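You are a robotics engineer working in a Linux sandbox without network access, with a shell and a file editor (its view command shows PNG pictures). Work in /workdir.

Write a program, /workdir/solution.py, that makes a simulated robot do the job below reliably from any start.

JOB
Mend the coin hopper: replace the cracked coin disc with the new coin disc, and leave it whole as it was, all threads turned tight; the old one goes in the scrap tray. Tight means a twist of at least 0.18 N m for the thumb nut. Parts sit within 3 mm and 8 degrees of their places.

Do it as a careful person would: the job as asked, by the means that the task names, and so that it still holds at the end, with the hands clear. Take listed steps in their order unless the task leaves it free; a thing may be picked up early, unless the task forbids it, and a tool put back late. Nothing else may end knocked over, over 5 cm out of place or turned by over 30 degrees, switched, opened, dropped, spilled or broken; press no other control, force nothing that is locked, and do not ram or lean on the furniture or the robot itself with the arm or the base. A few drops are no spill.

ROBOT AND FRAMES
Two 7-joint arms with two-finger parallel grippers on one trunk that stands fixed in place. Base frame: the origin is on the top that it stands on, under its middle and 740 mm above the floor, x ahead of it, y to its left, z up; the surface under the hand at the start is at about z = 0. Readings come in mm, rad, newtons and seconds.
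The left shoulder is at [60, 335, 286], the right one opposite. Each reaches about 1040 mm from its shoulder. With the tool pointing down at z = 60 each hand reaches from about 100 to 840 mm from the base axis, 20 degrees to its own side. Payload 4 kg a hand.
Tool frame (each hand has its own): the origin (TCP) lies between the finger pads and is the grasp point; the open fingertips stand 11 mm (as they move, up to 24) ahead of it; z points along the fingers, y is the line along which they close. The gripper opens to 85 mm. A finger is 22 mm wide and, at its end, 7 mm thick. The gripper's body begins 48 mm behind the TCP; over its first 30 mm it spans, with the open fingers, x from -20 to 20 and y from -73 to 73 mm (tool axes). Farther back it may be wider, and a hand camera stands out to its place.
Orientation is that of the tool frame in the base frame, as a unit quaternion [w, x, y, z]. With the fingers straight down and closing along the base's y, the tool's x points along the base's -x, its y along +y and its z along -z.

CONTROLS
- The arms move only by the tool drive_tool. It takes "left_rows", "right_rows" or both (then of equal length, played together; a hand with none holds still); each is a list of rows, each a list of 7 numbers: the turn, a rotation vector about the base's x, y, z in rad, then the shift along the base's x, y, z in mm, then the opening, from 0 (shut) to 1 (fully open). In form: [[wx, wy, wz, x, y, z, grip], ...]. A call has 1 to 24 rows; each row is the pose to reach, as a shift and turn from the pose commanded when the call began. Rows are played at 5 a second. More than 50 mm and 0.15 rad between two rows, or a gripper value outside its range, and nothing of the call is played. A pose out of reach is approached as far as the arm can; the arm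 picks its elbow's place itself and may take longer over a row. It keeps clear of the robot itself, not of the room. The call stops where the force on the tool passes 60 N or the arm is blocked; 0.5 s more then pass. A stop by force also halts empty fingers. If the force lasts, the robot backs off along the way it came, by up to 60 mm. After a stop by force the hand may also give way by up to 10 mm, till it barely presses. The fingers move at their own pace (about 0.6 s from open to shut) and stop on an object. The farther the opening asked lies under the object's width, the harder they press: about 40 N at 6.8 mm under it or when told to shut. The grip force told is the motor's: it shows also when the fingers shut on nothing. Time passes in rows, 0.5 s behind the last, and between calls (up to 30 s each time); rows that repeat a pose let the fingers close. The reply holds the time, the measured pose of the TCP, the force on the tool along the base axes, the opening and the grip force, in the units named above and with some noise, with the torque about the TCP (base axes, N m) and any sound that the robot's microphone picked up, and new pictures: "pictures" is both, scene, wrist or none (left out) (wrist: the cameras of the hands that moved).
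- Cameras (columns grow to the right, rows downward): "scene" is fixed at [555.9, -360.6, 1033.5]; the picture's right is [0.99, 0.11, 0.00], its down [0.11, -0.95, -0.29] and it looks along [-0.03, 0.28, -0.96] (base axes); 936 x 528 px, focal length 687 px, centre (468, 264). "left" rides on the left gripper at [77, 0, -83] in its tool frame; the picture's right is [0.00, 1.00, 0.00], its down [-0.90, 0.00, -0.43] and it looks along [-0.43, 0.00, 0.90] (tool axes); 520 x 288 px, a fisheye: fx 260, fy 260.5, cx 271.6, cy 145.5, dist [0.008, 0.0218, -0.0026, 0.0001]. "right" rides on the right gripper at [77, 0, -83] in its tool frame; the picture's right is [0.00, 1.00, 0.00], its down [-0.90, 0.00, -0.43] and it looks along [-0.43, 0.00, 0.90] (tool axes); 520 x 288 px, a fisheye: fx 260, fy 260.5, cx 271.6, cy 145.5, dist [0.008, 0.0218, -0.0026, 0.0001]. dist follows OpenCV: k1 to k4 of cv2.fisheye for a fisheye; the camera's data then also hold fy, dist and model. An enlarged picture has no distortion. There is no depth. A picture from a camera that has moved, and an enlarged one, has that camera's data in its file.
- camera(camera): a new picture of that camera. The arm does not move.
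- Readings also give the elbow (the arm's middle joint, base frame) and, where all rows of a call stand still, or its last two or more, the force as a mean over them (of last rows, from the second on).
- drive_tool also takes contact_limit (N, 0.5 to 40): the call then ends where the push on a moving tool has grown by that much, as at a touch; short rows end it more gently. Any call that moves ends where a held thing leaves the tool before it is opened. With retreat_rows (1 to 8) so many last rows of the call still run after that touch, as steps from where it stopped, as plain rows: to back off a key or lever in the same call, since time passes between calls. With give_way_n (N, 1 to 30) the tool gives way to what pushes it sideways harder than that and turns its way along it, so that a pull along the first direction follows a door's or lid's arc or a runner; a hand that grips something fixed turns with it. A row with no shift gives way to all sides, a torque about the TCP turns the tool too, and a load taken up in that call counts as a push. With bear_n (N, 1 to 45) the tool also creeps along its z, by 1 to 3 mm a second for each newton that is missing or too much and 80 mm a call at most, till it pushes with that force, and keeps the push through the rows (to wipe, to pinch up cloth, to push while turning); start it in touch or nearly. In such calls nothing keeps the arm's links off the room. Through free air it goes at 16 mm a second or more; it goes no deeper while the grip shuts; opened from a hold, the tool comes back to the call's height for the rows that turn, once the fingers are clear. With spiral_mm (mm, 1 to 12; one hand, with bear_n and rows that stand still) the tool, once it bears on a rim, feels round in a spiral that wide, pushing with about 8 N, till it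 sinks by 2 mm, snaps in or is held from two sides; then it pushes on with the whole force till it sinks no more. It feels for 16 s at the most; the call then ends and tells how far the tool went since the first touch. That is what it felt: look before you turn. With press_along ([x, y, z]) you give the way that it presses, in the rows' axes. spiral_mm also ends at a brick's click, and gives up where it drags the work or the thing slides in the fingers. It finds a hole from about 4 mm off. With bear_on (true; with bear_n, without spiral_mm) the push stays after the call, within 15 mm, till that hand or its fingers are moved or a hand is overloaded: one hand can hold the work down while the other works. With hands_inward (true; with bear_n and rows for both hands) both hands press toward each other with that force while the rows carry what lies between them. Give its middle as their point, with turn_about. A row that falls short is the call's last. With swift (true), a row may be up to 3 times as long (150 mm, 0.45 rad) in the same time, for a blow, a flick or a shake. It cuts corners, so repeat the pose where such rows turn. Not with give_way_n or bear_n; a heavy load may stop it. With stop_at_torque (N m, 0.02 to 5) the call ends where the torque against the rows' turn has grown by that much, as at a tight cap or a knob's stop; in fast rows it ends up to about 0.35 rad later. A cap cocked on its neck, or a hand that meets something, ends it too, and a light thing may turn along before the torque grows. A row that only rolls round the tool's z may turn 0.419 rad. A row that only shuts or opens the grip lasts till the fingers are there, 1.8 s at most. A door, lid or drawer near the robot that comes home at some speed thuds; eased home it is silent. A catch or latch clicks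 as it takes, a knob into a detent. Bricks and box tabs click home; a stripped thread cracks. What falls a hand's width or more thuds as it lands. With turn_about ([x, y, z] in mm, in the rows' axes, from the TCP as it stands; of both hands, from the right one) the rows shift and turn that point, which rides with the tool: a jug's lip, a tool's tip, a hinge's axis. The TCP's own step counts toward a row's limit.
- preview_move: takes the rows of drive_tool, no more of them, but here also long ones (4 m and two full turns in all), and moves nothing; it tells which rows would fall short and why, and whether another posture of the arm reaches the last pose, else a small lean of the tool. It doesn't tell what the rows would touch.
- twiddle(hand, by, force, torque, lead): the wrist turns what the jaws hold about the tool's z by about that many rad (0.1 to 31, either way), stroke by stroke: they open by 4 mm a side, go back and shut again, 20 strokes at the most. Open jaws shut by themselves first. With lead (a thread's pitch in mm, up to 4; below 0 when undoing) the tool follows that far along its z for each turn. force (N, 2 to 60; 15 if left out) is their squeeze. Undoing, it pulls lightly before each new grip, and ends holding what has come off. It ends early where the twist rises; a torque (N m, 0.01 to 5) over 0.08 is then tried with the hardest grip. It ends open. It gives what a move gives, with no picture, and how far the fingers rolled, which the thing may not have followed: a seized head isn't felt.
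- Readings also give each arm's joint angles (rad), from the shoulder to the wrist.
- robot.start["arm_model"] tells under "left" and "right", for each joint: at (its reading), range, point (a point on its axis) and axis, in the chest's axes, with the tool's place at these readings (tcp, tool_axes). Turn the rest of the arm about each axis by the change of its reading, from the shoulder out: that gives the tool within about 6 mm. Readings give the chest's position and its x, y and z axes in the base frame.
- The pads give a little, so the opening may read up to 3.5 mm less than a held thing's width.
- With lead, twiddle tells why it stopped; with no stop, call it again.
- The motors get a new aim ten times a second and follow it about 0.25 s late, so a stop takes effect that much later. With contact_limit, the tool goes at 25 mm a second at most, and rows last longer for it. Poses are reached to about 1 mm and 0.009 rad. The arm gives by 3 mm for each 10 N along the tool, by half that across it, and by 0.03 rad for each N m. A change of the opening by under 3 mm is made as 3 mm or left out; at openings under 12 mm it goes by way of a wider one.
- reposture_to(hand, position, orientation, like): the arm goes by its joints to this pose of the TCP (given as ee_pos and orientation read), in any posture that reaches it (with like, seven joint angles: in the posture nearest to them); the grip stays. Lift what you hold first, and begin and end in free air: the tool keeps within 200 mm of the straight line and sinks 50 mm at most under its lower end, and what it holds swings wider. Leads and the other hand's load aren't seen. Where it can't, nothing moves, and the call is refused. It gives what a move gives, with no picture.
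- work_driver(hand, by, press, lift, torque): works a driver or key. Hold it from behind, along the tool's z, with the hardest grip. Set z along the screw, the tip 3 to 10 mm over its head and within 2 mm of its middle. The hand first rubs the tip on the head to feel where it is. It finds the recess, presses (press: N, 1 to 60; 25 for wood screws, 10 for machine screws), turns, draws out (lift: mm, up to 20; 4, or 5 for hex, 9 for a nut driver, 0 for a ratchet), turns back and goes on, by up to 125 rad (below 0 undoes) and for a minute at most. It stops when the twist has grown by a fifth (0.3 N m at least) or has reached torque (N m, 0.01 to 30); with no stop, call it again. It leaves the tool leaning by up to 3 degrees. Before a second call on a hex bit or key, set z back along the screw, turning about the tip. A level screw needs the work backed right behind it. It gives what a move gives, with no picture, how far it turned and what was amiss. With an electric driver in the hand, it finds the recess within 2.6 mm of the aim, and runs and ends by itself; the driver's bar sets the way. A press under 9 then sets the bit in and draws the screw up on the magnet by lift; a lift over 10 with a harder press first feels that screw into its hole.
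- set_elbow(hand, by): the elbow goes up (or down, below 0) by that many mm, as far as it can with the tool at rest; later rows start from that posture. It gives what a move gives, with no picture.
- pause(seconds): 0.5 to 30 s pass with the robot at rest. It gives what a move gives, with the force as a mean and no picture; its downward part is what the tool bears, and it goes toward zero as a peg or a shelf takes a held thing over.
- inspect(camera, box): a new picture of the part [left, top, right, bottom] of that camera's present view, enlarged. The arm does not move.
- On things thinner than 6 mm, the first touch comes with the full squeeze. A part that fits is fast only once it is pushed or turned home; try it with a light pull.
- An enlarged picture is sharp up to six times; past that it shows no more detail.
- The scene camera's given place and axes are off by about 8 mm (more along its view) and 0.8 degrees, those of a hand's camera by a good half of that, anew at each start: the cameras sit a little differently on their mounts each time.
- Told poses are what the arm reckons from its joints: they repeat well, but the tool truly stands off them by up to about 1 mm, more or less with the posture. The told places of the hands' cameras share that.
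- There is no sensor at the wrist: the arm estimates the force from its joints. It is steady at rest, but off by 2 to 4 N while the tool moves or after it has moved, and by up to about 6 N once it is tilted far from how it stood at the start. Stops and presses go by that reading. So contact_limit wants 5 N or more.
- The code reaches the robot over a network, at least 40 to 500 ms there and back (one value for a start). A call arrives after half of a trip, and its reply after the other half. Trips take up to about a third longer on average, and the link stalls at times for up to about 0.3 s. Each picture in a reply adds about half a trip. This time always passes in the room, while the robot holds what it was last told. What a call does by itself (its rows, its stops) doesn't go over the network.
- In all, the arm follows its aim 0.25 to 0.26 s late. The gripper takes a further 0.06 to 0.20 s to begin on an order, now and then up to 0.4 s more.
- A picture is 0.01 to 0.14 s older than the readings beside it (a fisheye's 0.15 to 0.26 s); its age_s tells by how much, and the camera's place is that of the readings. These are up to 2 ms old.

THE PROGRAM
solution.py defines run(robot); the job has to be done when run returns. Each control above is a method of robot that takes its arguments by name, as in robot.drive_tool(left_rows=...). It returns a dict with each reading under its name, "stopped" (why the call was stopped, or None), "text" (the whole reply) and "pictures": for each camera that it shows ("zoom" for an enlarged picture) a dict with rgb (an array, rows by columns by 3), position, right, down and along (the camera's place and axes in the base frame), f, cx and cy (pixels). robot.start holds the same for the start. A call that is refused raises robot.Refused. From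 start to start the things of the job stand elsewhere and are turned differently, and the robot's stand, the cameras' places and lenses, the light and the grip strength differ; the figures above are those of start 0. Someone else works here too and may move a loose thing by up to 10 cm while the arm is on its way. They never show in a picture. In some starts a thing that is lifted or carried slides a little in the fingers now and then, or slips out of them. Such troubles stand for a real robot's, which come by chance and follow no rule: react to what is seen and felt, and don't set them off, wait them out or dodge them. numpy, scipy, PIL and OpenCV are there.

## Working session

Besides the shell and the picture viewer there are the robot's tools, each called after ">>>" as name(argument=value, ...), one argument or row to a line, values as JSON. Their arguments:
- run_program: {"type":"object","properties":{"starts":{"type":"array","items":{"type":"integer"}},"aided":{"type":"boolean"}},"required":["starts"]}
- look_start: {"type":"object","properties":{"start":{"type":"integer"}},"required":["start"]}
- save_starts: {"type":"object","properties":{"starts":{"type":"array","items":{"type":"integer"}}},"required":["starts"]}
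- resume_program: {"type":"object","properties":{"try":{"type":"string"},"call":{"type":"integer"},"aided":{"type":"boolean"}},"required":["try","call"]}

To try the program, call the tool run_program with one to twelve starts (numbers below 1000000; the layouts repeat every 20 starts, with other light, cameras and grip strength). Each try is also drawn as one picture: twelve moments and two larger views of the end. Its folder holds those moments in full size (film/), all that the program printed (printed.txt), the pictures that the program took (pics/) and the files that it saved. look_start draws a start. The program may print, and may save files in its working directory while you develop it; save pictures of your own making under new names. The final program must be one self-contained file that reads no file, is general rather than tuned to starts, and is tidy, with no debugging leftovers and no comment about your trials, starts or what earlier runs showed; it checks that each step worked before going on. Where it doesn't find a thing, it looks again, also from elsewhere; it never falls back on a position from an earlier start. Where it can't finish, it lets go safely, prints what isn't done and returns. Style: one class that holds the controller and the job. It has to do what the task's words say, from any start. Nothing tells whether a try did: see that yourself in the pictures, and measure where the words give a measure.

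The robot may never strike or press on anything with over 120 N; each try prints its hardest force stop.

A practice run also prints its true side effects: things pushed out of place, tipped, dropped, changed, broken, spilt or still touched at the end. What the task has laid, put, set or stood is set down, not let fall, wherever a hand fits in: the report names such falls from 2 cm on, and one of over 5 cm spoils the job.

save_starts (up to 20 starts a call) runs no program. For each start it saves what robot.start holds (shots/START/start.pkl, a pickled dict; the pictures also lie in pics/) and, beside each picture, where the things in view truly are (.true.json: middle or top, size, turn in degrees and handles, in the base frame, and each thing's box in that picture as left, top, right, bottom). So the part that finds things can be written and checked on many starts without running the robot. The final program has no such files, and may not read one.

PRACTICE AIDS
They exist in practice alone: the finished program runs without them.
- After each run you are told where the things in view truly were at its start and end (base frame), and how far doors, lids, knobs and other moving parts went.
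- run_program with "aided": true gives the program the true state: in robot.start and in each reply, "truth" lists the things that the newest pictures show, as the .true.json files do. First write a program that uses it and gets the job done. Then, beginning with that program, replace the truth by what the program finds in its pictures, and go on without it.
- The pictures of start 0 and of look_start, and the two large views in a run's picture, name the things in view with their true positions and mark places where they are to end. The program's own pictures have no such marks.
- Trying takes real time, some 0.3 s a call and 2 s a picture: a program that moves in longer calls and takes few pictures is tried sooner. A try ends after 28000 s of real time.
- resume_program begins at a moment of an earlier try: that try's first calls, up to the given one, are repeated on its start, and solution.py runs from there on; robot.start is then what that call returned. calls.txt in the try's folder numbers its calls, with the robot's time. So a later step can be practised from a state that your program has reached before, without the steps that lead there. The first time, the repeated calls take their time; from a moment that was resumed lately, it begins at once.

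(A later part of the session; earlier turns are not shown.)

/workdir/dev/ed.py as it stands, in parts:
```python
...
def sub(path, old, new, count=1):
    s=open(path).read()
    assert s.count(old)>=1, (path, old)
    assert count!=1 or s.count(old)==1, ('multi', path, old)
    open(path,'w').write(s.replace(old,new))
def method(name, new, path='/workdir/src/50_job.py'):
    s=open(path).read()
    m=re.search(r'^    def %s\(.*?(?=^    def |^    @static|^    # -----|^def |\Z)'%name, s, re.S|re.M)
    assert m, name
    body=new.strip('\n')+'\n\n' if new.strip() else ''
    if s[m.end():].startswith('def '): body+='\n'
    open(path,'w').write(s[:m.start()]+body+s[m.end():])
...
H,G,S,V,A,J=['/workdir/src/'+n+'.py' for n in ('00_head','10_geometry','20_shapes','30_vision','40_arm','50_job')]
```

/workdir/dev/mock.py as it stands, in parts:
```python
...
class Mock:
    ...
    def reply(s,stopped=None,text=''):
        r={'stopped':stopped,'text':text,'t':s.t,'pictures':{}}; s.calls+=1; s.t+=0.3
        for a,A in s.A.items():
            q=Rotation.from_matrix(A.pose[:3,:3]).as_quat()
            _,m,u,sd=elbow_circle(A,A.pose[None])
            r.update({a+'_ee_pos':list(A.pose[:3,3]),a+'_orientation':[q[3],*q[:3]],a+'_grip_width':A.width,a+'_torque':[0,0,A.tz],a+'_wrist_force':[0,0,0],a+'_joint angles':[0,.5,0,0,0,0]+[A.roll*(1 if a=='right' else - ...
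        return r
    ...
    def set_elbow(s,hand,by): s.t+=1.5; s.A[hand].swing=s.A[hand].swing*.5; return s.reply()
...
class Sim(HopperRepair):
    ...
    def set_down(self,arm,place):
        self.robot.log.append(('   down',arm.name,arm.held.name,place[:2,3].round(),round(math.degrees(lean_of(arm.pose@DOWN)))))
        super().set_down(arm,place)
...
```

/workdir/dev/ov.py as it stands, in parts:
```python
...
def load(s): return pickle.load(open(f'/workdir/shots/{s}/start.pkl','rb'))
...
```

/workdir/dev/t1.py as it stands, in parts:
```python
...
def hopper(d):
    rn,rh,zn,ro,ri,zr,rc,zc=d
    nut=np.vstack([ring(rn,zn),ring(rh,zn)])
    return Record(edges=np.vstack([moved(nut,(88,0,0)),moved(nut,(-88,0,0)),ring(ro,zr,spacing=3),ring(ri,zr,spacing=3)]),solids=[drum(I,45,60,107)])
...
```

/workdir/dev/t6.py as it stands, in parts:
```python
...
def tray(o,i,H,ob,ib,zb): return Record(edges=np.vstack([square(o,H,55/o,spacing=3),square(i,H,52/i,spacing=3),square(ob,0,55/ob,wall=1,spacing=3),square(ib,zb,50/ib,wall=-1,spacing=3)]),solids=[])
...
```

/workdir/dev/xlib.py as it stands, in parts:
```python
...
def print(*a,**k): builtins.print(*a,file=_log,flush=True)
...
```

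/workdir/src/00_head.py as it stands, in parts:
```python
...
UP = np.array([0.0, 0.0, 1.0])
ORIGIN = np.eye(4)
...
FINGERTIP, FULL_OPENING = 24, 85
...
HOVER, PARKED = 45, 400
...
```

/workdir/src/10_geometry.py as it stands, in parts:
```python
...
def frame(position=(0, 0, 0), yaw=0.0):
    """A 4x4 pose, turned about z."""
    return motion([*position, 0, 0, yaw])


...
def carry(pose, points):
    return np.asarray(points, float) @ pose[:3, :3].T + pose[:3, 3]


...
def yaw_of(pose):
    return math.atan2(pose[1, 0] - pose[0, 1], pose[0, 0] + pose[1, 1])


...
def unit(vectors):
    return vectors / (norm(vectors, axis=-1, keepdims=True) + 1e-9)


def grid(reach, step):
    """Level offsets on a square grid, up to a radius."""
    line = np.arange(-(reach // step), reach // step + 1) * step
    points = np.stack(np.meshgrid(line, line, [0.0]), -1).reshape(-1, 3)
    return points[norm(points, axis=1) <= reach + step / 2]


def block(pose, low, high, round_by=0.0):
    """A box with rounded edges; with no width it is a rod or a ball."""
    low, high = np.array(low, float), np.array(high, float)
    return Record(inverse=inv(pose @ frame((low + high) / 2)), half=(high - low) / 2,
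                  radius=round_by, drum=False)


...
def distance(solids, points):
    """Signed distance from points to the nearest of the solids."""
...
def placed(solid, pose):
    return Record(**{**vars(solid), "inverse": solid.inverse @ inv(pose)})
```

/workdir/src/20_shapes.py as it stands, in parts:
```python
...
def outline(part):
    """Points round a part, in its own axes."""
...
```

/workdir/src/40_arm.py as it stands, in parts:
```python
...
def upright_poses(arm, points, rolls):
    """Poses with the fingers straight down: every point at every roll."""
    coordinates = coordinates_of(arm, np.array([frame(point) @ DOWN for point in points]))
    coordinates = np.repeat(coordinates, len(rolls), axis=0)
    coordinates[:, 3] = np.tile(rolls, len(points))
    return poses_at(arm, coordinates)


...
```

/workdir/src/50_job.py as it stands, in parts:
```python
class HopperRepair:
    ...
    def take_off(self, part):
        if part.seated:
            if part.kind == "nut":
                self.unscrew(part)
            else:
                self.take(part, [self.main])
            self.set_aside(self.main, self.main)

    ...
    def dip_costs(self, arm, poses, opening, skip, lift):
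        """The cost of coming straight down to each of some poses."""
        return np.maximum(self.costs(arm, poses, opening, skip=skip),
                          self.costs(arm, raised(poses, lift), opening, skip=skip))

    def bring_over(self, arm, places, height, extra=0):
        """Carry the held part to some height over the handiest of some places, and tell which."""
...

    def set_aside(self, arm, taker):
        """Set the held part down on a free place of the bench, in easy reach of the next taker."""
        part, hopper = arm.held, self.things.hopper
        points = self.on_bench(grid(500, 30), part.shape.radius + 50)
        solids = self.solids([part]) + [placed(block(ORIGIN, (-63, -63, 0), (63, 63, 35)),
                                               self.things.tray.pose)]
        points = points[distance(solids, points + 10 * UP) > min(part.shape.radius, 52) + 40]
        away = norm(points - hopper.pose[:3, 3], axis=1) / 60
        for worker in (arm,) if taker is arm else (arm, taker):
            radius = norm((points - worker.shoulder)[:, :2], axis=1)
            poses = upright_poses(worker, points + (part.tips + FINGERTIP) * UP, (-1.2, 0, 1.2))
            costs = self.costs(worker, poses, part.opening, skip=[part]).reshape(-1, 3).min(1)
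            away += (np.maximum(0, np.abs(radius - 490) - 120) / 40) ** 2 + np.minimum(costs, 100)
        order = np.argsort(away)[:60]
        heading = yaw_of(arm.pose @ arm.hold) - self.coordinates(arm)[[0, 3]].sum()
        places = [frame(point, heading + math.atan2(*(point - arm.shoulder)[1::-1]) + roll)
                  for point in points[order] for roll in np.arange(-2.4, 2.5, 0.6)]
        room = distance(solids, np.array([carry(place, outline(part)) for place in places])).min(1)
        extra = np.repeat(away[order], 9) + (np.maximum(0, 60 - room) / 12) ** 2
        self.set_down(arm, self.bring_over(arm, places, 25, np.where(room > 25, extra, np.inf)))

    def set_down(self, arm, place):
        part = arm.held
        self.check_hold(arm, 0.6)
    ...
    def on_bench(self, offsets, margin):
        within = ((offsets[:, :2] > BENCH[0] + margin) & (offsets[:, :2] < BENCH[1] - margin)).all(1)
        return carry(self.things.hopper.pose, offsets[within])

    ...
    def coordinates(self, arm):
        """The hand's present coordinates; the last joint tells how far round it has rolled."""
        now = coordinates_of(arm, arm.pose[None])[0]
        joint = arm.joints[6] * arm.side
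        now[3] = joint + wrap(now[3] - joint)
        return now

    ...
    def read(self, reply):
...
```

```bash
cd /workdir && cat dev/build.sh dev/ed.py dev/mockall.sh; cat dev/mock.py; cat dev/tail.py
```

```text
#!/bin/bash
# build.sh [tail.py ...] -> solution.py
cd /workdir; cat src/[0-8]*.py "$@" > solution.py; python3 -m py_compile solution.py && wc -l solution.py
import re
def sub(path, old, new, count=1):
    s=open(path).read()
    assert s.count(old)>=1, (path, old)
    assert count!=1 or s.count(old)==1, ('multi', path, old)
    open(path,'w').write(s.replace(old,new))
def method(name, new, path='/workdir/src/50_job.py'):
    s=open(path).read()
    m=re.search(r'^    def %s\(.*?(?=^    def |^    @static|^    # -----|^def |\Z)'%name, s, re.S|re.M)
    assert m, name
    body=new.strip('\n')+'\n\n' if new.strip() else ''
    if s[m.end():].startswith('def '): body+='\n'
    open(path,'w').write(s[:m.start()]+body+s[m.end():])
def function(name, new, path):
    s=open(path).read()
    m=re.search(r'^def %s\(.*?(?=^def |^# -----|^class |\Z)'%name, s, re.S|re.M)
    assert m, name
    body=(new.strip('\n')+('\n\n\n' if m.end()<len(s) else '\n')) if new.strip() else ''
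    open(path,'w').write(s[:m.start()]+body+s[m.end():])
H,G,S,V,A,J=['/workdir/src/'+n+'.py' for n in ('00_head','10_geometry','20_shapes','30_vision','40_arm','50_job')]
cd /workdir; B=${B:-0}
(timeout 570 python3 dev/mock.py $(seq $B $((B+9))) "$@" > /tmp/a.txt &  timeout 570 python3 dev/mock.py $(seq $((B+10)) $((B+19))) "$@" > /tmp/b.txt; wait); cat /tmp/a.txt /tmp/b.txt | grep -v "is mended" | uniq | cut -c1-240
exec(open('/workdir/dev/dl.py').read())
import traceback
class Refused(Exception): pass
def world_of(s):
    T=truth0(s); g=lambda n:[t for t in T if t['name']==n]
    P=lambda t,z:frame((*t.get('centre',t.get('top'))[:2],z),math.radians(t['yaw']))
    W={}
    H=P(g('hopper bowl')[0],0)
    L=g('coin hopper leaflet')[0]; L=P(L,0)@frame((0,-96,0))
    if carry(inv(H),L[:3,3])[1]<0: H=H@frame(yaw=math.pi)
    W['hopper']=H; W['leaflet']=L
    TR={13:(19,-157),15:(79,-120),19:(224,-189)}
    tr=g('scrap'); W['scrap tray']=P(tr[0],0) if tr else frame((*TR[s%20],0))
    W['new coin disc']=P(g('coin disc')[0],0)
    for n,k,x in (('cracked coin disc','disc',0),('stirrer','stirrer',0),('spindle cap','cap',0),('bowl','bowl',0),('first thumb nut','nut',88),('second thumb nut','nut',-88)):
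        W[n]=H@frame((x,0,SEAT[k]))
    return W
class Mock:
    Refused=Refused
    def __init__(s,n,seed=None):
        s.start=pickle.load(open(f'/workdir/shots/{n if os.path.exists("/workdir/shots/%d"%n) else n%20}/start.pkl','rb')); s.W=world_of(n); s.t=0; s.calls=0; s.pics=0
        s.unfit={}; s.A={}; s.log=[]; s.warn=[]; s.things={t.name:t for t in vars(make_things()).values()}
        for a in SHOULDER:
            w,x,y,z=s.start[a+'_orientation']
            s.A[a]=Record(name=a,shoulder=np.array(SHOULDER[a],float),pose=motion([*s.start[a+'_ee_pos'],*Rotation.from_quat([x,y,z,w]).as_rotvec()]),width=85,held=None,hold=None,roll=s.start[a+'_joint angles'][6]*(1 if a=='right' else -1),tz=0,swing=0)
        s.thread={'first thumb nut':0,'second thumb nut':0}; s.minroom={}; s.minreach=(1e3,); s.trace=[]
    def reply(s,stopped=None,text=''):
        r={'stopped':stopped,'text':text,'t':s.t,'pictures':{}}; s.calls+=1; s.t+=0.3
        for a,A in s.A.items():
            q=Rotation.from_matrix(A.pose[:3,:3]).as_quat()
            _,m,u,sd=elbow_circle(A,A.pose[None])
            r.update({a+'_ee_pos':list(A.pose[:3,3]),a+'_orientation':[q[3],*q[:3]],a+'_grip_width':A.width,a+'_torque':[0,0,A.tz],a+'_wrist_force':[0,0,0],a+'_joint angles':[0,.5,0,0,0,0]+[A.roll*(1 if a=='right' else -1)],a+'_elbow':list((m+u*math.cos(A.swing)+sd*math.sin(A.swing))[0])})
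        return r
    def pause(s,seconds): s.t+=seconds; return s.reply()
    def set_elbow(s,hand,by): s.t+=1.5; s.A[hand].swing=s.A[hand].swing*.5; return s.reply()
    def support(s,name,pose):
        k=s.things[name].kind; H=s.W['hopper']; p=carry(inv(H),pose[:3,3])
        if k=='nut':
            if min(norm(p[:2]-(x,0)) for x in (88,-88))<3: return 64
        elif norm(p[:2])<3: return SEAT[k]
        if np.abs(carry(inv(s.W['scrap tray']),pose[:3,3])[:2]).max()<60: return 4
        return 0
    def drive_tool(s,left_rows=None,right_rows=None,**o):
        A=s.A['left' if left_rows else 'right']; rows=np.array(left_rows or right_rows)
        assert 1<=len(rows)<=24,len(rows)
        P0=A.pose.copy(); prev=P0; stopped=None; text=''; s.t+=0.5
        for r in rows:
            P=motion([0,0,0,*r[:3]])@P0; P[:3,3]=P0[:3,3]+r[3:6]
            d=gap(P,prev); w=turn_between(prev,P); pure=norm(np.cross(w,P[:3,2]))<0.01
            assert d<=50 and norm(w)<=(0.419 if pure else 0.15),(d,w)
            s.t+=max(.2,d/25 if 'contact_limit' in o else 0)
            op=r[6]*85
            if A.held and op>s.things[A.held].width+1:
                n=A.held; A.held=None; A.tz=0
                drop=s.W[n][2,3]-s.support(n,s.W[n])
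                if drop>3 and s.thread.get(n,99)>6: s.warn.append(f'drop {n} {drop:.0f}')
            if not A.held:
                for n,t in s.things.items():
                    if t.width and op<t.width-1<A.width:
                        tip=carry(inv(s.W[n])@A.pose,(0,0,24))
                        if abs(norm(tip[:2])-t.aside)<(12 if abs(A.pose[2,2])<.99 else 4) and abs(tip[2]-t.tips)<(9 if abs(A.pose[2,2])<.99 or t.kind=='nut' else 5) and not (n in('cracked coin disc','new coin disc','stirrer') and any(o_ is not n and norm(s.W[o_][:2,3]-s.W[n][:2,3])<3 and 0<s.W[o_][2,3]-s.W[n][2,3]<20 and o_!='bowl' for o_ in s.W)):
                            A.held=n; A.hold=inv(A.pose)@s.W[n]; break
            A.width=s.things[A.held].width if A.held else op
            if A.held:
                n=A.held; Q=P@A.hold
                if n in s.thread and s.support(n,s.W[n])==64 and s.W[n][2,3]<=64.5 and (s.thread[n]<6 or w[2]<-.01):
                    s.thread[n]=min(s.thread[n],6)+w[2]/TURN
                    if s.thread[n]<=0: s.thread[n]=0; A.tz=0.45 if op<5 else 0.25
                    s.W[n][2,3]=58+min(6,s.thread[n])
                    if P[2,3]-prev[2,3]>1 and abs(w[2])<.01 and s.thread[n]<6:
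                        stopped='force'; 
                        if 'contact_limit' not in o: s.warn.append('pull on nut')
                    A.hold=inv(P)@s.W[n]
                else:
                    z=s.support(n,Q)
                    if Q[2,3]<z-1e-6 and P[2,3]<prev[2,3]:
                        if 'contact_limit' not in o and Q[2,3]<z-1: s.warn.append(f'ram {n} {Q[2,3]-z:.1f}')
                        P=raised(P,z-Q[2,3]); stopped='force' if o else None
                        if n=='spindle cap' and o.get('contact_limit',0)>13: text='heard: snap'
                    s.W[n]=P@A.hold
            A.pose=P; prev=P
            c=coordinates_of(A,P[None])[0]; dr=wrap(c[3]-A.roll); A.roll+=dr; A.swing=np.clip(A.swing+.5*dr,-1.35,1.35)
            if abs(A.roll)>3.05: s.warn.append(f'roll {A.roll:.2f}')
            rl=reach_left(A,P[None])[0]; s.minreach=min(s.minreach,(round(rl),s.calls,A.name))
            B=s.A['left' if A.name=='right' else 'right']
            mb,rb=body_balls(B,B.pose[None],B.width,(0,))
            sol=trunk_solids()+[placed(b,s.W[n]) for n,t in s.things.items() for b in t.bulk if n in('leaflet',)]+[block(ORIGIN,m,m,r_) for m,r_ in zip(mb[0],rb)] if s.check else []
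            if sol:
                m,r_=body_balls(A,P[None],A.width,(A.swing,A.swing) if abs(A.swing)<.3 else (-abs(A.swing),abs(A.swing)))
                for key,so in (('trunk',sol[:6]),('leaf',sol[6:8]+[block(s.W['hopper'],(-700,455,0),(700,500,900))]),('arm',sol[8:])):
                    d_=(distance(so,m)-r_)[0]; s.minroom[key]=min(s.minroom.get(key,(1e3,)),(round(d_.min()),s.calls,A.name[0],int(d_.argmin()),round(float(A.swing),1)))
            s.trace.append((s.calls,A.name,P[:3,3].copy(),A.roll))
            if stopped: break
        r=s.reply(stopped,text)
        if o.get('bear_n',0)>25 and not A.held: r['heard']='snap'
        return r
    check=True
class Sim(HopperRepair):
    def cam(self,camera):
        v=Record(**vars(self.cameras[camera].lens))
        if camera in self.arms: v.told=self.arms[camera].pose@self.arms[camera].mount
        v.pose=v.told; return v
    def picture(self,camera): self.robot.pics+=1; self.robot.t+=.4; return self.cam(camera)
    def shown(self,thing,camera):
        v=self.cam(camera); P=self.robot.W[thing.name]; pts=carry(P,thing.shape.edges[::5,:3])
        ok=inside(v,project(v,pts))&(carry(inv(v.pose),pts)[:,2]>0)
        if camera=='scene':
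            for a in self.arms.values():
                rays=pts[:,None]+(v.pose[:3,3]-pts)[:,None]*np.linspace(0,.8,30)[:,None]
                ok&=distance(self.arm_solids(a),rays).min(1)>0
        else:
            a=self.arms[camera]; rays=pts[:,None]+(v.pose[:3,3]-pts)[:,None]*np.linspace(0,.9,40)[:,None]
            ok&=distance(finger_blocks(a.pose,a.width),rays).min(1)>0
        return ok.mean()
    def spot(self,thing,camera,view,places):
        if self.shown(thing,camera)>.5:
            thing.pose,thing.seen_by,thing.lost=self.robot.W[thing.name].copy(),camera,False; return True
        return False
    def spot_leaflet(self,views):
        self.things.leaflet.pose,self.things.leaflet.seen_by=self.robot.W['leaflet'],'scene'; return True
    def sight(self,thing,camera,pose,reach,freedom=LYING):
        P=self.robot.W[thing.name].copy(); self.robot.pics+=1; self.robot.t+=.4
        sh=self.shown(thing,camera)
        if thing.shape.period: P=P@frame(yaw=round(wrap(yaw_of(pose)-yaw_of(P))/thing.shape.period)*thing.shape.period)
        else: P=P@frame(yaw=wrap(yaw_of(pose)-yaw_of(P)))
        if sh<.5: self.robot.warn.append(f'view {thing.name} {sh:.2f}')
        return self.cam(camera),Record(pose=P,share=1,shown=sh) if sh>.3 and norm((P-pose)[:2,3])<reach+2 else None
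    def unfitness(self,arm):
        c=super().unfitness(arm); self.robot.unfit[arm.name[0]]=round(float(c),1)
        return c-float(os.environ.get('BIAS_'+arm.name[0].upper(),0))
    def check_hold(self,arm,most_lean): self.robot.pics+=1; self.robot.t+=.4
    def attempt(self,title,step,arguments):
        t=time.process_time(); c=self.robot.calls; t0=self.robot.t
        if self.robot.mover: self.robot.mover(title)
        super().attempt(title,step,arguments)
        self.robot.log.append((title,round(time.process_time()-t,1),self.robot.calls-c,round(self.robot.t-t0)))
    def set_down(self,arm,place):
        self.robot.log.append(('   down',arm.name,arm.held.name,place[:2,3].round(),round(math.degrees(lean_of(arm.pose@DOWN)))))
        super().set_down(arm,place)
    def park(self,arm,*busy):
        super().park(arm,*busy); self.robot.log.append(('park',self.robot.calls,arm.name,arm.pose[:3,3].round(),self.coordinates(arm)[[0,1,3]].round(1)))
    def travel(self,arm,goal,opening=None):
        try: super().travel(arm,goal,opening)
        except InterruptedError:
            if '-d' in sys.argv:
                print([f.name for f in traceback.extract_stack()[-5:]],arm.name,arm.held and arm.held.name,self.coordinates(arm),coordinates_of(arm,goal[None]),arm.pose[:3,3],goal[:3,3])
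                P=np.array([arm.pose,goal]); print(reach_left(arm,P)); print(self.clearance(arm,P,self.solids()+self.arm_solids(self.other(arm)),36).round())
                print({t.name:t.pose[:2,3] for t in vars(self.things).values()}); sys.argv.remove('-d')
            raise
Mock.mover=None
if __name__=='__main__':
    import io,contextlib
    verbose='-v' in sys.argv
    for n in [int(a) for a in sys.argv[1:] if a.isdigit()]:
        R=Mock(n); J=Sim(R); out=io.StringIO(); t=time.process_time()
        if '-m' in sys.argv:
            rng=np.random.default_rng(n)
            def mover(title):
                for key,name in (('fit the new','new coin disc'),('lay the','scrap tray'),('fit the stirrer','stirrer'),('fit the bowl','bowl'),('fit the first','first thumb nut')):
                    if title.startswith(key) and rng.random()<.5:
                        for _ in range(50):
                            a=rng.uniform(0,TURN); P=frame(rng.uniform(40,100)*np.array([math.cos(a),math.sin(a),0]))@R.W[name]@frame(yaw=rng.uniform(-.5,.5))
                            sol=trunk_solids()+[placed(b,R.W[m]) for m,t_ in R.things.items() if m!=name for b in t_.bulk]+[drum(R.W['scrap tray'],60,0,30)]*(name!='scrap tray')
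                            if distance(sol,carry(P,outline(R.things[name]))).min()>12: R.W[name]=P; R.log.append(('   moved',name,P[:2,3].round())); break
            R.mover=mover
        with contextlib.redirect_stdout(out):
            try: J.run()
            except Exception: print(traceback.format_exc())
        print(f'== {n} {J.main and J.main.name} {list(R.unfit.values())} t {R.t:.0f} cpu {time.process_time()-t:.0f}',*[f'{k}{v}'.replace("'","").replace(" ","") for k,v in R.minroom.items() if v[0]<40],'reach',R.minreach[0] if R.minreach[0]>-2 else R.minreach,'parks',[str(l[3][:2]) for l in R.log if l[0]=='park'],*R.warn[:6],flush=True)
        print('\n'.join(l for l in out.getvalue().split('\n') if l and not l.startswith('Done')))
        for l in R.log:
            if verbose or '-p' in sys.argv and l[0]=='park' or l[0].startswith('   ') and (l[0]=='   moved' or l[1]!=J.main.name or l[4]>25): print('  ',*l)


# ======================= DEBUG TAIL =======================
import builtins, time, traceback, sys, os
np.set_printoptions(precision=1, suppress=True, linewidth=220)
_log = open('log.txt', 'w')
def L(*a): builtins.print(*a, file=_log, flush=True)
def print(*a):
    L('>>>', *a)
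    if not str(a[0]).startswith('Done'): builtins.print(*a)
NAMES = {'new coin disc': 'coin disc', 'bowl': 'hopper bowl', 'hopper': 'hopper bowl', 'first thumb nut': 'thumb nut', 'second thumb nut': 'thumb nut', 'leaflet': 'coin hopper leaflet'}
class Proxy:
    def __init__(s, robot):
        s.r = robot; s.start = robot.start; s.Refused = robot.Refused; s.n = 0; s.truth = robot.start.get('truth') or []; s.t = 0; s.pics = 0
    def __getattr__(s, name):
        def call(**k):
            r = getattr(s.r, name)(**k); s.n += 1
            if r.get('truth'): s.truth = r['truth']
            s.t = r.get('t', s.t)
            st = '/'.join([f.name for f in traceback.extract_stack()[:-1] if f.name not in ('run', 'attempt', 'drive', 'play', 'wrapped', '<module>', '<genexpr>', '<listcomp>')][-3:])
            if name in ('camera', 'inspect'):
                s.pics += 1; L(s.n, name, k, st, 'pic', s.pics); return r
            h = 'left' if 'left_rows' in k or k.get('hand') == 'left' or (name == 'pause' and s.job.main.name == 'left') else 'right'
            rows = k.get(h + '_rows'); A = s.job.arms[h]
            ex = [l for l in r['text'].split('\n') if not l.startswith(('left', 'right', 'chest', 't:', 'stopped', 'truth'))]
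            w, x, y, z = r[h + '_orientation']; P = motion([*r[h + '_ee_pos'], *Rotation.from_quat([x, y, z, w]).as_rotvec()])
            B = Record(shoulder=A.shoulder, pose=P, elbow=np.array(r[h + '_elbow'])); c = coordinates_of(B, P[None])[0]
            err = (P[:3, 3] - A.aim[:3, 3] - rows[-1][3:6]) if rows else ''
            L(s.n, f'{s.t:.0f}s', h[0], st, len(rows) if rows else name, {a: b for a, b in k.items() if 'rows' not in a and a != 'hand'} or '', P[:3, 3], f'r{c[3]:.2f} l{norm(c[4:]):.2f} sw{elbow_swing(B)[0]:.2f} j{r[h + "_joint angles"][0]:.1f},{r[h + "_joint angles"][1]:.1f},{r[h + "_joint angles"][2]:.1f}', 'e', err,
              'F', r[h + '_wrist_force'], 'Tz', r[h + '_torque'][2], 'w', r[h + '_grip_width'], 'g', r[h + '_grasp_force'], 'STOP ' + r['stopped'][:260] if r['stopped'] else '', *[e[:200] for e in ex if not e.startswith('stops so')])
            if 'heard' in r['text']: L('   HEARD', repr(r.get('heard')))
            return r
        return call
def _truth(job, thing, pose):
    c = [t for t in job.robot.truth if t['name'] == NAMES.get(thing.name, thing.name) and 'centre' in t]
    if not c: return ''
    mid = carry(pose, (0, 0, thing.shape.height / 2 if thing.kind != 'hopper' else 81))
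    t = min(c, key=lambda t: norm(mid - t['centre']))
    return f"err {mid - t['centre']} yaw {math.degrees(wrap(yaw_of(pose) - math.radians(t['yaw']), thing.shape.period or 1e-9)):.1f} tilt {t['tilt']}"
_fit = fit; _best = [0, 0]
def fit(*a, **k):
    r = _fit(*a, **k)
    if r.share > _best[0]: _best[:] = r.share, r.shown
    return r
def _wrap(name):
    f = getattr(HopperRepair, name)
    def wrapped(self, *a, **k):
        _best[:] = 0, 0; t = time.process_time()
        try: r = f(self, *a, **k)
        finally:
            if name == 'check_hold' and a[0].held:
                A = a[0]; L('   HOLD', A.held.name, f'share {_best[0]:.2f}/{_best[1]:.2f}', A.hold[:3, 3], f'lean {math.degrees(lean_of(A.pose @ A.hold)):.1f}', _truth(self, A.held, A.pose @ A.hold))
        if name == 'sight':
            L('   SIGHT', a[0].name, f'share {_best[0]:.2f}/{_best[1]:.2f} cpu {time.process_time() - t:.1f}', *((r[1].pose[:3, 3], f'{math.degrees(yaw_of(r[1].pose)):.1f} lean {math.degrees(lean_of(r[1].pose)):.1f}', _truth(self, a[0], r[1].pose)) if r[1] else ('NONE',)))
        if name == 'spot_leaflet': L('   LEAFLET', r, _best, r and self.things.leaflet.pose[:2, 3], [t['centre'] for t in self.robot.truth if 'leaflet' in t['name']])
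        if name == 'bears_twist': L('   TWIST', r)
        if name == 'calibrate': C = self.cameras[a[0].name].correction; L('   CAL', C[:3, 3], np.degrees(turn_between(ORIGIN, C)), a[1].pose[:3, 3], _truth(self, a[1], a[1].pose))
        return r
    setattr(HopperRepair, name, wrapped)
for _n in ('sight', 'check_hold', 'spot_leaflet', 'bears_twist', 'calibrate'): _wrap(_n)
def run(robot):
    p = Proxy(robot); p.job = HopperRepair(p)
    try: p.job.run()
    except Exception: L(traceback.format_exc()); raise
    builtins.print(f't {p.t:.0f} calls {p.n} pics {p.pics} cpu {time.process_time():.0f} main {p.job.main.name}')
```

```bash
cd /workdir && BIAS_R=20 timeout 500 python3 dev/mock.py 107 -v 2>&1 | cut -c1-200 | tail -40
```

```text
== 107 right [17.7, 26.1] t 601 cpu 12 trunk(39,277,l,4,0.5) leaf(25,0,l,12,-0.0) reach 1 parks ['[454. 335.]', '[ 88. 728.]', '[ 88. 728.]', '[  88. -728.]', '[  88. -728.]', '[  88. -728.]', '[  88.
Stopped: the new coin disc is out of reach. Not done: fit the new coin disc; fit the stirrer; fit the spindle cap; fit the bowl; fit the first thumb nut; fit the second thumb nut; clear the hands
   find the hopper 0.0 0 1
   park 1 left [454. 335. 400.] [  0.  394.   -2.5]
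   calibrate the hand camera 1.4 24 48
   find the new disc and the tray 0.0 0 0
      down right first thumb nut [210. 210.] 0
   take off the first thumb nut 1.3 86 157
      down right second thumb nut [300. 180.] 0
   take off the second thumb nut 1.2 80 145
   park 198 left [ 88. 728. 400.] [  1.5 394.   -2.5]
      down right bowl [300. 300.] 0
   take off the bowl 0.6 19 34
   park 219 left [ 88. 728. 400.] [  1.5 394.   -2.5]
      down right spindle cap [150. 180.] 0
   take off the spindle cap 0.4 16 27
      down right stirrer [ 480. -390.] 0
   take off the stirrer 0.6 17 29
      down right cracked coin disc [ 346. -316.] 0
   lay the cracked disc in the scrap tray 0.7 19 34
   park 263 right [  88. -728.  400.] [ -1.5 394.   -0.6]
   park 268 right [  88. -728.  400.] [ -1.5 394.   -0.6]
   park 273 right [  88. -728.  400.] [ -1.5 394.   -0.6]
   park 286 right [  88. -728.  400.] [ -1.5 394.   -0.6]
      down left new coin disc [510. 300.] 0
      down left new coin disc [510. 300.] 0
      down left new coin disc [510. 300.] 0
   park 321 left [ 88. 728. 400.] [  1.5 394.    1.2]
```

```bash
cd /workdir && python3 - <<'E'
exec(open('/workdir/dev/ed.py').read())
method('set_aside','''
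    def set_aside(self, arm, taker):
        """Set the held part down on a free place of the bench, in easy reach of the next taker."""
        part = arm.held
        solids = self.solids([part]) + [placed(block(ORIGIN, (-63, -63, 0), (63, 63, 35)),
                                               self.things.tray.pose)]
        points = self.on_bench(grid(500, 24), part.shape.radius + 50)
        cramped = crowding(distance(solids, points + 10 * UP) - min(part.shape.radius, 52))
        points, cramped = points[cramped < np.inf], cramped[cramped < np.inf]
        way, inward = points - part.seat[:3, 3], (self.things.hopper.pose - part.seat)[:3, 3]
        away = norm(way, axis=1) / 60 + 5 * (unit(way)[:, :2] @ inward[:2] > 55)
        for worker in (arm,) if taker is arm else (arm, taker):
            radius = norm((points - worker.shoulder)[:, :2], axis=1)
            poses = upright_poses(worker, points + (part.tips + FINGERTIP) * UP, (-1.2, 0, 1.2))
            costs = self.dip_costs(worker, poses, part.opening, [part], HOVER).reshape(-1, 3).min(1)
            away += (np.maximum(0, np.abs(radius - 490) - 120) / 40) ** 2 + np.minimum(costs, 300)
        order = np.argsort(away + cramped)[:60]
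        heading = yaw_of(arm.pose @ arm.hold) - self.coordinates(arm)[[0, 3]].sum()
        places = [frame(point, heading + math.atan2(*(point - arm.shoulder)[1::-1]) + roll)
                  for point in points[order] for roll in np.arange(-2.4, 2.5, 0.6)]
        room = distance(solids, np.array([carry(place, outline(part)) for place in places])).min(1)
        self.set_down(arm, self.bring_over(arm, places, 25, np.repeat(away[order], 9) + crowding(room)))
''')
s=open(S).read()
s+='''

def crowding(room):
    """The cost of laying a part down with so little room round it."""
    return np.where(room > 18, (np.maximum(0, 60 - room) / 12) ** 2, np.inf)
'''
open(S,'w').write(s)
E
BIAS_R=20 timeout 500 python3 dev/mock.py 107 -v 2>&1 | cut -c1-200 | tail -40
```

```text
== 107 right [17.7, 26.1] t 1015 cpu 12 trunk(39,280,l,4,0.5) leaf(25,0,l,12,-0.0) reach 1 parks ['[454. 335.]', '[ 88. 728.]', '[  88. -728.]', '[  88. -728.]', '[  88. -728.]', '[  88. -728.]', '[ 8
The hopper is mended.
   find the hopper 0.0 0 1
   park 1 left [454. 335. 400.] [  0.  394.   -2.5]
   calibrate the hand camera 1.4 24 48
   find the new disc and the tray 0.0 0 0
      down right first thumb nut [324. -96.] 0
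   take off the first thumb nut 1.4 86 157
      down right second thumb nut [204. 192.] 0
   take off the second thumb nut 1.3 82 148
   park 200 left [ 88. 728. 400.] [  1.5 394.   -2.5]
      down right bowl [300. 240.] 0
   take off the bowl 0.5 15 28
      down right spindle cap [324.   0.] 0
   take off the spindle cap 0.5 18 31
      down right stirrer [ 468. -408.] 0
   take off the stirrer 0.5 18 30
      down right cracked coin disc [ 346. -316.] 0
   lay the cracked disc in the scrap tray 0.7 21 38
   park 266 right [  88. -728.  400.] [ -1.5 394.   -0.6]
   park 271 right [  88. -728.  400.] [ -1.5 394.   -0.6]
   park 276 right [  88. -728.  400.] [ -1.5 394.   -0.6]
   park 289 right [  88. -728.  400.] [ -1.5 394.   -0.6]
      down left new coin disc [324.  72.] 0
   park 311 left [ 88. 728. 400.] [  1.5 394.    0. ]
   fit the new coin disc 2.0 61 120
   fit the stirrer 0.5 17 31
   fit the spindle cap 0.3 30 47
   fit the bowl 0.3 12 21
   fit the first thumb nut 1.1 88 158
   fit the second thumb nut 1.1 87 156
   clear the hands 0.2 1 2
```

```bash
cd /workdir && (B=60 bash dev/mockall.sh | sed 's/parks.*\]//' | cut -c1-200)
```

```text
== 60 right [27.1, 13.5] t 663 cpu 9 reach 14 
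== 61 right [12.8, 12.7] t 673 cpu 9 reach 8 
== 62 right [14.5, 13.0] t 670 cpu 9 reach 16 
== 63 left [8.2, inf] t 644 cpu 10 leaf(31,1,r,5,0.1) reach 1 
== 64 left [6.0, 13.2] t 665 cpu 9 reach 15 
== 65 right [27.2, 13.0] t 687 cpu 10 reach 14  view scrap tray 0.43
      down right cracked coin disc [828. 148.] 40
== 66 right [inf, 10.6] t 7 cpu 1 reach 13 
Traceback (most recent call last):
  File "/workdir/dev/mock.py", line 167, in <module>
    try: J.run()
         ~~~~~^^
  File "/workdir/src/50_job.py", line 36, in run
    self.attempt(title, step, arguments)
    ~~~~~~~~~~~~^^^^^^^^^^^^^^^^^^^^^^^^
  File "/workdir/dev/mock.py", line 135, in attempt
    super().attempt(title,step,arguments)
    ~~~~~~~~~~~~~~~^^^^^^^^^^^^^^^^^^^^^^
  File "/workdir/src/50_job.py", line 48, in attempt
    step(*arguments)
    ~~~~^^^^^^^^^^^^
  File "/workdir/src/50_job.py", line 89, in prepare
    self.park(self.other(self.main))
    ~~~~~~~~~^^^^^^^^^^^^^^^^^^^^^^^
  File "/workdir/dev/mock.py", line 141, in park
    super().park(arm,*busy); self.robot.log.append(('park',self.robot.calls,arm.name,arm.pose[:3,3].round(),self.coordinates(arm)[[0,1,3]].round(1)))
    ~~~~~~~~~~~~^^^^^^^^^^^
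  File "/workdir/src/50_job.py", line 779, in park
    self.unwind(arm)
    ~~~~~~~~~~~^^^^^
  File "/workdir/src/50_job.py", line 808, in unwind
    self.read(self.robot.reposture_to(
              ^^^^^^^^^^^^^^^^^^^^^^^
AttributeError: 'Mock' object has no attribute 'reposture_to'
== 67 left [17.7, 26.1] t 6 cpu 1 reach (-32, 1, 'right') 
Traceback (most recent call last):
  File "/workdir/dev/mock.py", line 167, in <module>
    try: J.run()
         ~~~~~^^
  File "/workdir/src/50_job.py", line 36, in run
    self.attempt(title, step, arguments)
    ~~~~~~~~~~~~^^^^^^^^^^^^^^^^^^^^^^^^
  File "/workdir/dev/mock.py", line 135, in attempt
    super().attempt(title,step,arguments)
    ~~~~~~~~~~~~~~~^^^^^^^^^^^^^^^^^^^^^^
  File "/workdir/src/50_job.py", line 48, in attempt
    step(*arguments)
    ~~~~^^^^^^^^^^^^
  File "/workdir/src/50_job.py", line 89, in prepare
    self.park(self.other(self.main))
    ~~~~~~~~~^^^^^^^^^^^^^^^^^^^^^^^
  File "/workdir/dev/mock.py", line 141, in park
    super().park(arm,*busy); self.robot.log.append(('park',self.robot.calls,arm.name,arm.pose[:3,3].round(),self.coordinates(arm)[[0,1,3]].round(1)))
    ~~~~~~~~~~~~^^^^^^^^^^^
  File "/workdir/src/50_job.py", line 779, in park
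    self.unwind(arm)
    ~~~~~~~~~~~^^^^^
  File "/workdir/src/50_job.py", line 808, in unwind
    self.read(self.robot.reposture_to(
              ^^^^^^^^^^^^^^^^^^^^^^^
AttributeError: 'Mock' object has no attribute 'reposture_to'
== 68 right [12.9, 6.3] t 699 cpu 9 leaf(31,128,l,4,-0.1) reach 33 
== 69 right [14.3, 7.6] t 702 cpu 10 trunk(31,175,r,12,-0.1) leaf(28,297,r,10,-0.3) reach 7 
== 70 right [19.9, 6.2] t 680 cpu 9 reach 20 
== 71 left [12.9, 12.9] t 674 cpu 9 reach 9 
== 72 right [12.9, 6.7] t 678 cpu 9 reach 16 
== 73 left [21.6, 33.1] t 961 cpu 18 trunk(27,277,l,10,0.3) leaf(21,440,l,0,0.0) reach -1  roll 3.09 roll 3.06
== 74 right [19.9, 6.0] t 688 cpu 9 reach 27 
== 75 left [13.5, 15.8] t 711 cpu 9 trunk(36,165,l,6,0.1) reach -1 
== 76 right [12.9, 12.9] t 662 cpu 10 reach 9 
== 77 right [12.9, 12.9] t 673 cpu 9 reach 9 
== 78 right [19.9, 18.7] t 666 cpu 9 reach 1 
== 79 right [inf, 26.0] t 870 cpu 14 trunk(16,231,r,13,-0.2) reach 30 
```

```bash
cd /workdir && python3 - <<'E'
exec(open('/workdir/dev/ed.py').read())
sub('dev/mock.py',"    def set_elbow(s,hand,by)","    def reposture_to(s,**k): s.t+=5; return s.reply()\n    def set_elbow(s,hand,by)")
sub('dev/mock.py',"s.warn.append(f'roll {A.roll:.2f}')","s.warn.append(f'roll {A.roll:.2f} {A.name} call {s.calls}')")
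E
timeout 300 python3 dev/mock.py 66 67 73 -p | cut -c1-400; python3 -c "
import pickle
for n in (73,113,133,127,167,187,55,66,67):
    s=pickle.load(open(f'/workdir/shots/{n}/start.pkl','rb')); print(n,s['left_joint angles'],s['right_joint angles'],s['left_ee_pos'],s['right_ee_pos'])
print([j['range'] for j in s['arm_model']['left']['joints']] if 'joints' in s['arm_model']['left'] else s['arm_model']['left'].keys())
"
```

```text
== 66 right [inf, 10.6] t 844 cpu 11 leaf(30,177,r,7,-0.2) reach 8 parks ['[ 88. 728.]']
The hopper is mended.
   park 5 left [ 88. 728. 400.] [  1.5 394.   -2.6]
== 67 left [17.7, 26.1] t 899 cpu 11 leaf(28,417,l,10,-0.0) reach (-32, 1, 'right') parks ['[  88. -728.]', '[  88. -728.]']
The hopper is mended.
   park 4 right [  88. -728.  400.] [ -1.5 394.    2.6]
   park 256 right [  88. -728.  400.] [ -1.5 394.    2.6]
== 73 left [21.6, 33.1] t 961 cpu 18 trunk(27,277,l,10,0.3) leaf(21,440,l,0,0.0) reach -1 parks ['[  88. -728.]', '[  88. -728.]'] roll 3.09 right call 1 roll 3.06 right call 1
The hopper is mended.
   park 3 right [  88. -728.  400.] [ -1.5 394.    2.6]
   park 275 right [  88. -728.  400.] [ -1.5 394.    2.6]
73 [0.742, 0.541, 0.065, 0.894, -0.033, 1.709, 2.452] [-0.925, 0.716, -1.644, 1.695, 0.714, 1.525, 2.358] [459.6, -15.9, 379.7] [432.7, -328.9, 288.0]
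113 [0.552, 0.747, -0.204, 0.777, 0.14, 1.625, 2.447] [-2.248, -0.681, -1.255, 1.731, -0.642, 1.637, -2.117] [542.9, -20.7, 304.2] [389.1, -379.1, 317.0]
133 [0.485, 0.445, -0.244, 1.023, 0.105, 1.684, 2.449] [1.627, -0.417, 1.045, 1.7, 0.36, 1.655, 2.552] [457.4, 46.3, 393.2] [334.5, -315.7, 391.6]
127 [0.464, 0.682, -0.246, 0.918, 0.155, 1.555, 2.482] [1.941, -0.503, 1.152, 1.646, 0.461, 1.702, 2.365] [543.2, 18.6, 299.7] [358.0, -288.7, 391.5]
167 [0.637, 0.534, -0.126, 0.867, 0.066, 1.742, 2.407] [1.901, -0.7, 1.26, 1.765, 0.661, 1.614, 2.449] [460.4, -5.4, 393.5] [394.1, -374.0, 320.3]
187 [0.51, 0.422, -0.168, 1.049, 0.068, 1.674, 2.487] [1.974, -0.496, 1.189, 1.644, 0.459, 1.684, 2.365] [456.3, 55.0, 393.3] [363.2, -282.6, 387.2]
55 [2.053, -0.716, 1.293, 1.67, 0.688, 1.676, 2.384] [0.675, 0.321, -0.112, 1.524, 0.037, 1.299, 2.351] [418.4, 347.5, 334.7] [375.0, -31.5, 291.8]
66 [2.204, -0.592, 1.34, 1.782, 0.576, 1.52, 2.201] [0.466, 0.227, -0.276, 1.548, 0.063, 1.374, 2.396] [385.1, 251.9, 316.9] [367.7, -78.8, 325.9]
67 [0.515, 0.686, -0.155, 0.796, 0.098, 1.665, 2.513] [1.637, -0.403, 1.068, 1.71, 0.354, 1.63, 2.555] [543.4, 14.6, 333.2] [338.0, -311.6, 386.4]
dict_keys(['at', 'range', 'point', 'axis', 'slides', 'tcp', 'tool_axes'])
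```

```bash
cd /workdir && (export BIAS_R=6; B=40 bash dev/mockall.sh -m | grep -v "moved" | sed 's/parks.*\]//' | cut -c1-200)
```

```text
== 40 right [27.1, 13.5] t 672 cpu 10 reach 8  view first thumb nut 0.00
== 41 right [5.8, 5.6] t 675 cpu 11 reach 8 
== 42 right [14.5, 13.0] t 684 cpu 11 reach 8  view first thumb nut 0.25
== 43 left [8.2, inf] t 678 cpu 11 leaf(31,1,r,5,0.0) reach 8  view new coin disc 0.47
== 44 left [6.0, 13.2] t 691 cpu 11 reach 1 
== 45 right [27.2, 13.0] t 688 cpu 9 reach 14  view scrap tray 0.43
      down right cracked coin disc [828. 148.] 40
== 46 right [inf, 10.3] t 504 cpu 10 leaf(30,174,r,7,-0.2) reach -1  roll -3.12 left call 1 roll -3.08 left call 1 view new coin disc 0.41
Stopped: the stirrer is out of reach. Not done: fit the stirrer; fit the spindle cap; fit the bowl; fit the first thumb nut; fit the second thumb nut; clear the hands
== 47 left [17.7, 26.1] t 904 cpu 10 leaf(26,277,l,10,0.1) reach -1  roll 3.09 right call 1
== 48 right [12.9, 6.3] t 737 cpu 12 leaf(31,128,l,18,-0.1) reach 8  view first thumb nut 0.42
== 49 right [14.3, 7.6] t 742 cpu 11 trunk(31,194,r,12,-0.2) leaf(28,319,r,10,-0.3) reach 17  view scrap tray 0.27
== 50 right [19.9, 6.2] t 681 cpu 9 reach 15 
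== 51 right [12.9, 12.9] t 698 cpu 11 reach 8 
== 52 right [12.9, 6.7] t 687 cpu 10 reach 15  view first thumb nut 0.33
== 53 left [21.6, 33.1] t 1025 cpu 22 trunk(21,297,l,8,0.2) leaf(21,473,l,0,0.0) reach -1  roll 3.09 right call 1 roll 3.06 right call 1
== 54 right [19.9, 6.0] t 746 cpu 12 reach 8 
== 55 right [13.5, 15.8] t 773 cpu 10 trunk(27,185,r,1,-0.2) leaf(35,239,r,0,0.1) reach -1  roll -3.06 left call 1
== 56 right [12.9, 12.8] t 672 cpu 11 reach 8 
== 57 right [12.9, 12.9] t 706 cpu 11 reach 9  view stirrer 0.41
== 58 right [19.9, 18.7] t 725 cpu 12 reach 1  view first thumb nut 0.00
== 59 right [inf, 26.0] t 903 cpu 15 trunk(16,231,r,13,-0.2) reach 0 
```

```bash
cd /workdir && (export BIAS_L=6; B=0 bash dev/mockall.sh -m | grep -v "moved" | sed 's/parks.*\]//' | cut -c1-200)
```

```text
== 0 right [27.1, 13.5] t 705 cpu 10 reach 16 
== 1 left [12.8, 12.7] t 688 cpu 10 reach 15  view first thumb nut 0.46
== 2 left [14.5, 13.0] t 710 cpu 11 leaf(22,164,l,18,-0.7) reach 7 
== 3 left [8.0, inf] t 681 cpu 14 leaf(31,1,r,5,0.1) arm(36,144,l,17,-0.1) reach 1  view first thumb nut 0.21
== 4 left [5.9, 12.8] t 672 cpu 10 reach 22 
== 5 right [27.2, 13.0] t 689 cpu 10 reach 14  view scrap tray 0.43
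      down right cracked coin disc [828. 148.] 40
== 6 right [inf, 10.6] t 873 cpu 12 trunk(36,234,r,7,-0.2) leaf(30,177,r,7,-0.2) reach -1  view first thumb nut 0.17
== 7 left [17.7, 26.1] t 895 cpu 10 leaf(28,416,l,10,-0.0) reach 8 
== 8 right [12.9, 6.3] t 738 cpu 11 leaf(31,128,l,4,-0.0) reach 9  view stirrer 0.47
== 9 right [14.3, 7.6] t 770 cpu 11 trunk(27,180,r,0,-0.2) leaf(28,329,r,10,-0.3) reach 7 
== 10 right [19.9, 6.2] t 688 cpu 10 reach 16  view stirrer 0.07
== 11 left [12.9, 12.9] t 733 cpu 12 leaf(35,258,l,1,-0.3) reach 9 
== 12 right [12.9, 6.7] t 735 cpu 12 leaf(34,1,l,18,-0.1) reach 16  view first thumb nut 0.00
== 13 left [21.6, 33.1] t 998 cpu 19 trunk(27,277,l,10,0.3) leaf(20,2,l,0,-0.0) reach -1  roll 3.09 right call 1 roll 3.06 right call 1
== 14 right [19.9, 6.0] t 689 cpu 9 reach 27 
== 15 left [13.5, 15.8] t 717 cpu 10 trunk(36,166,l,6,0.1) leaf(27,240,l,7,0.0) reach 13 
== 16 left [12.9, 12.9] t 675 cpu 9 leaf(38,137,l,7,0.1) reach 3 
== 17 left [12.9, 12.9] t 670 cpu 10 leaf(39,155,l,23,-0.1) arm(31,142,l,17,-0.1) reach 3 
== 18 left [19.9, 18.7] t 726 cpu 11 leaf(16,209,l,7,0.0) reach 2 
== 19 right [inf, 26.0] t 931 cpu 15 trunk(16,257,r,13,-0.2) reach 12 
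```

```bash
cd /workdir && timeout 500 python3 dev/mock.py 46 -m -v 2>&1 | cut -c1-200 | tail -30; grep -l "moved" runs/*/*.txt 2>/dev/null | head
```

```text
== 46 right [inf, 10.3] t 504 cpu 9 leaf(30,174,r,7,-0.2) reach -1 parks ['[ 88. 728.]'] roll -3.12 left call 1 roll -3.08 left call 1 view new coin disc 0.41
Stopped: the stirrer is out of reach. Not done: fit the stirrer; fit the spindle cap; fit the bowl; fit the first thumb nut; fit the second thumb nut; clear the hands
   find the hopper 0.0 0 1
   park 2 left [ 88. 728. 400.] [  1.5 394.   -2.6]
   calibrate the hand camera 1.1 18 39
   find the new disc and the tray 0.3 0 1
      down right first thumb nut [350. -90.] 0
   take off the first thumb nut 1.2 89 162
      down right second thumb nut [230. 342.] 0
   take off the second thumb nut 1.0 55 113
      down right bowl [ 518. -114.] 0
   take off the bowl 1.0 17 30
      down right spindle cap [ 470. -258.] 0
   take off the spindle cap 1.0 16 28
      down right stirrer [302. -42.] 0
   take off the stirrer 0.3 16 28
      down right cracked coin disc [ 343. -235.] 0
   lay the cracked disc in the scrap tray 0.4 16 28
      moved new coin disc [129. -85.]
      down right new coin disc [206. -66.] 12
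   fit the new coin disc 1.3 33 59
      moved stirrer [308. -86.]
runs/015_start0/printed.txt
runs/016_start55/log.txt
runs/016_start55/printed.txt
```

```bash
cd /workdir && grep -c "take/find\|scrap_old_disc/find\|find/spot" runs/0[23]*/log.txt | grep -v ":0" | head -30; ls runs/033_start100; cat runs/033_start100/printed.txt | tail -5
```

```text
runs/026_start55/log.txt:1
runs/027_start69/log.txt:2
runs/030_start45/log.txt:2
runs/033_start101/log.txt:3
runs/033_start104/log.txt:1
runs/033_start107/log.txt:3
runs/033_start115/log.txt:1
calls.txt
film
film.png
log.txt
pics
printed.txt
solution.py
The hopper is mended.
t 866 calls 385 pics 52 cpu 58 main right
```

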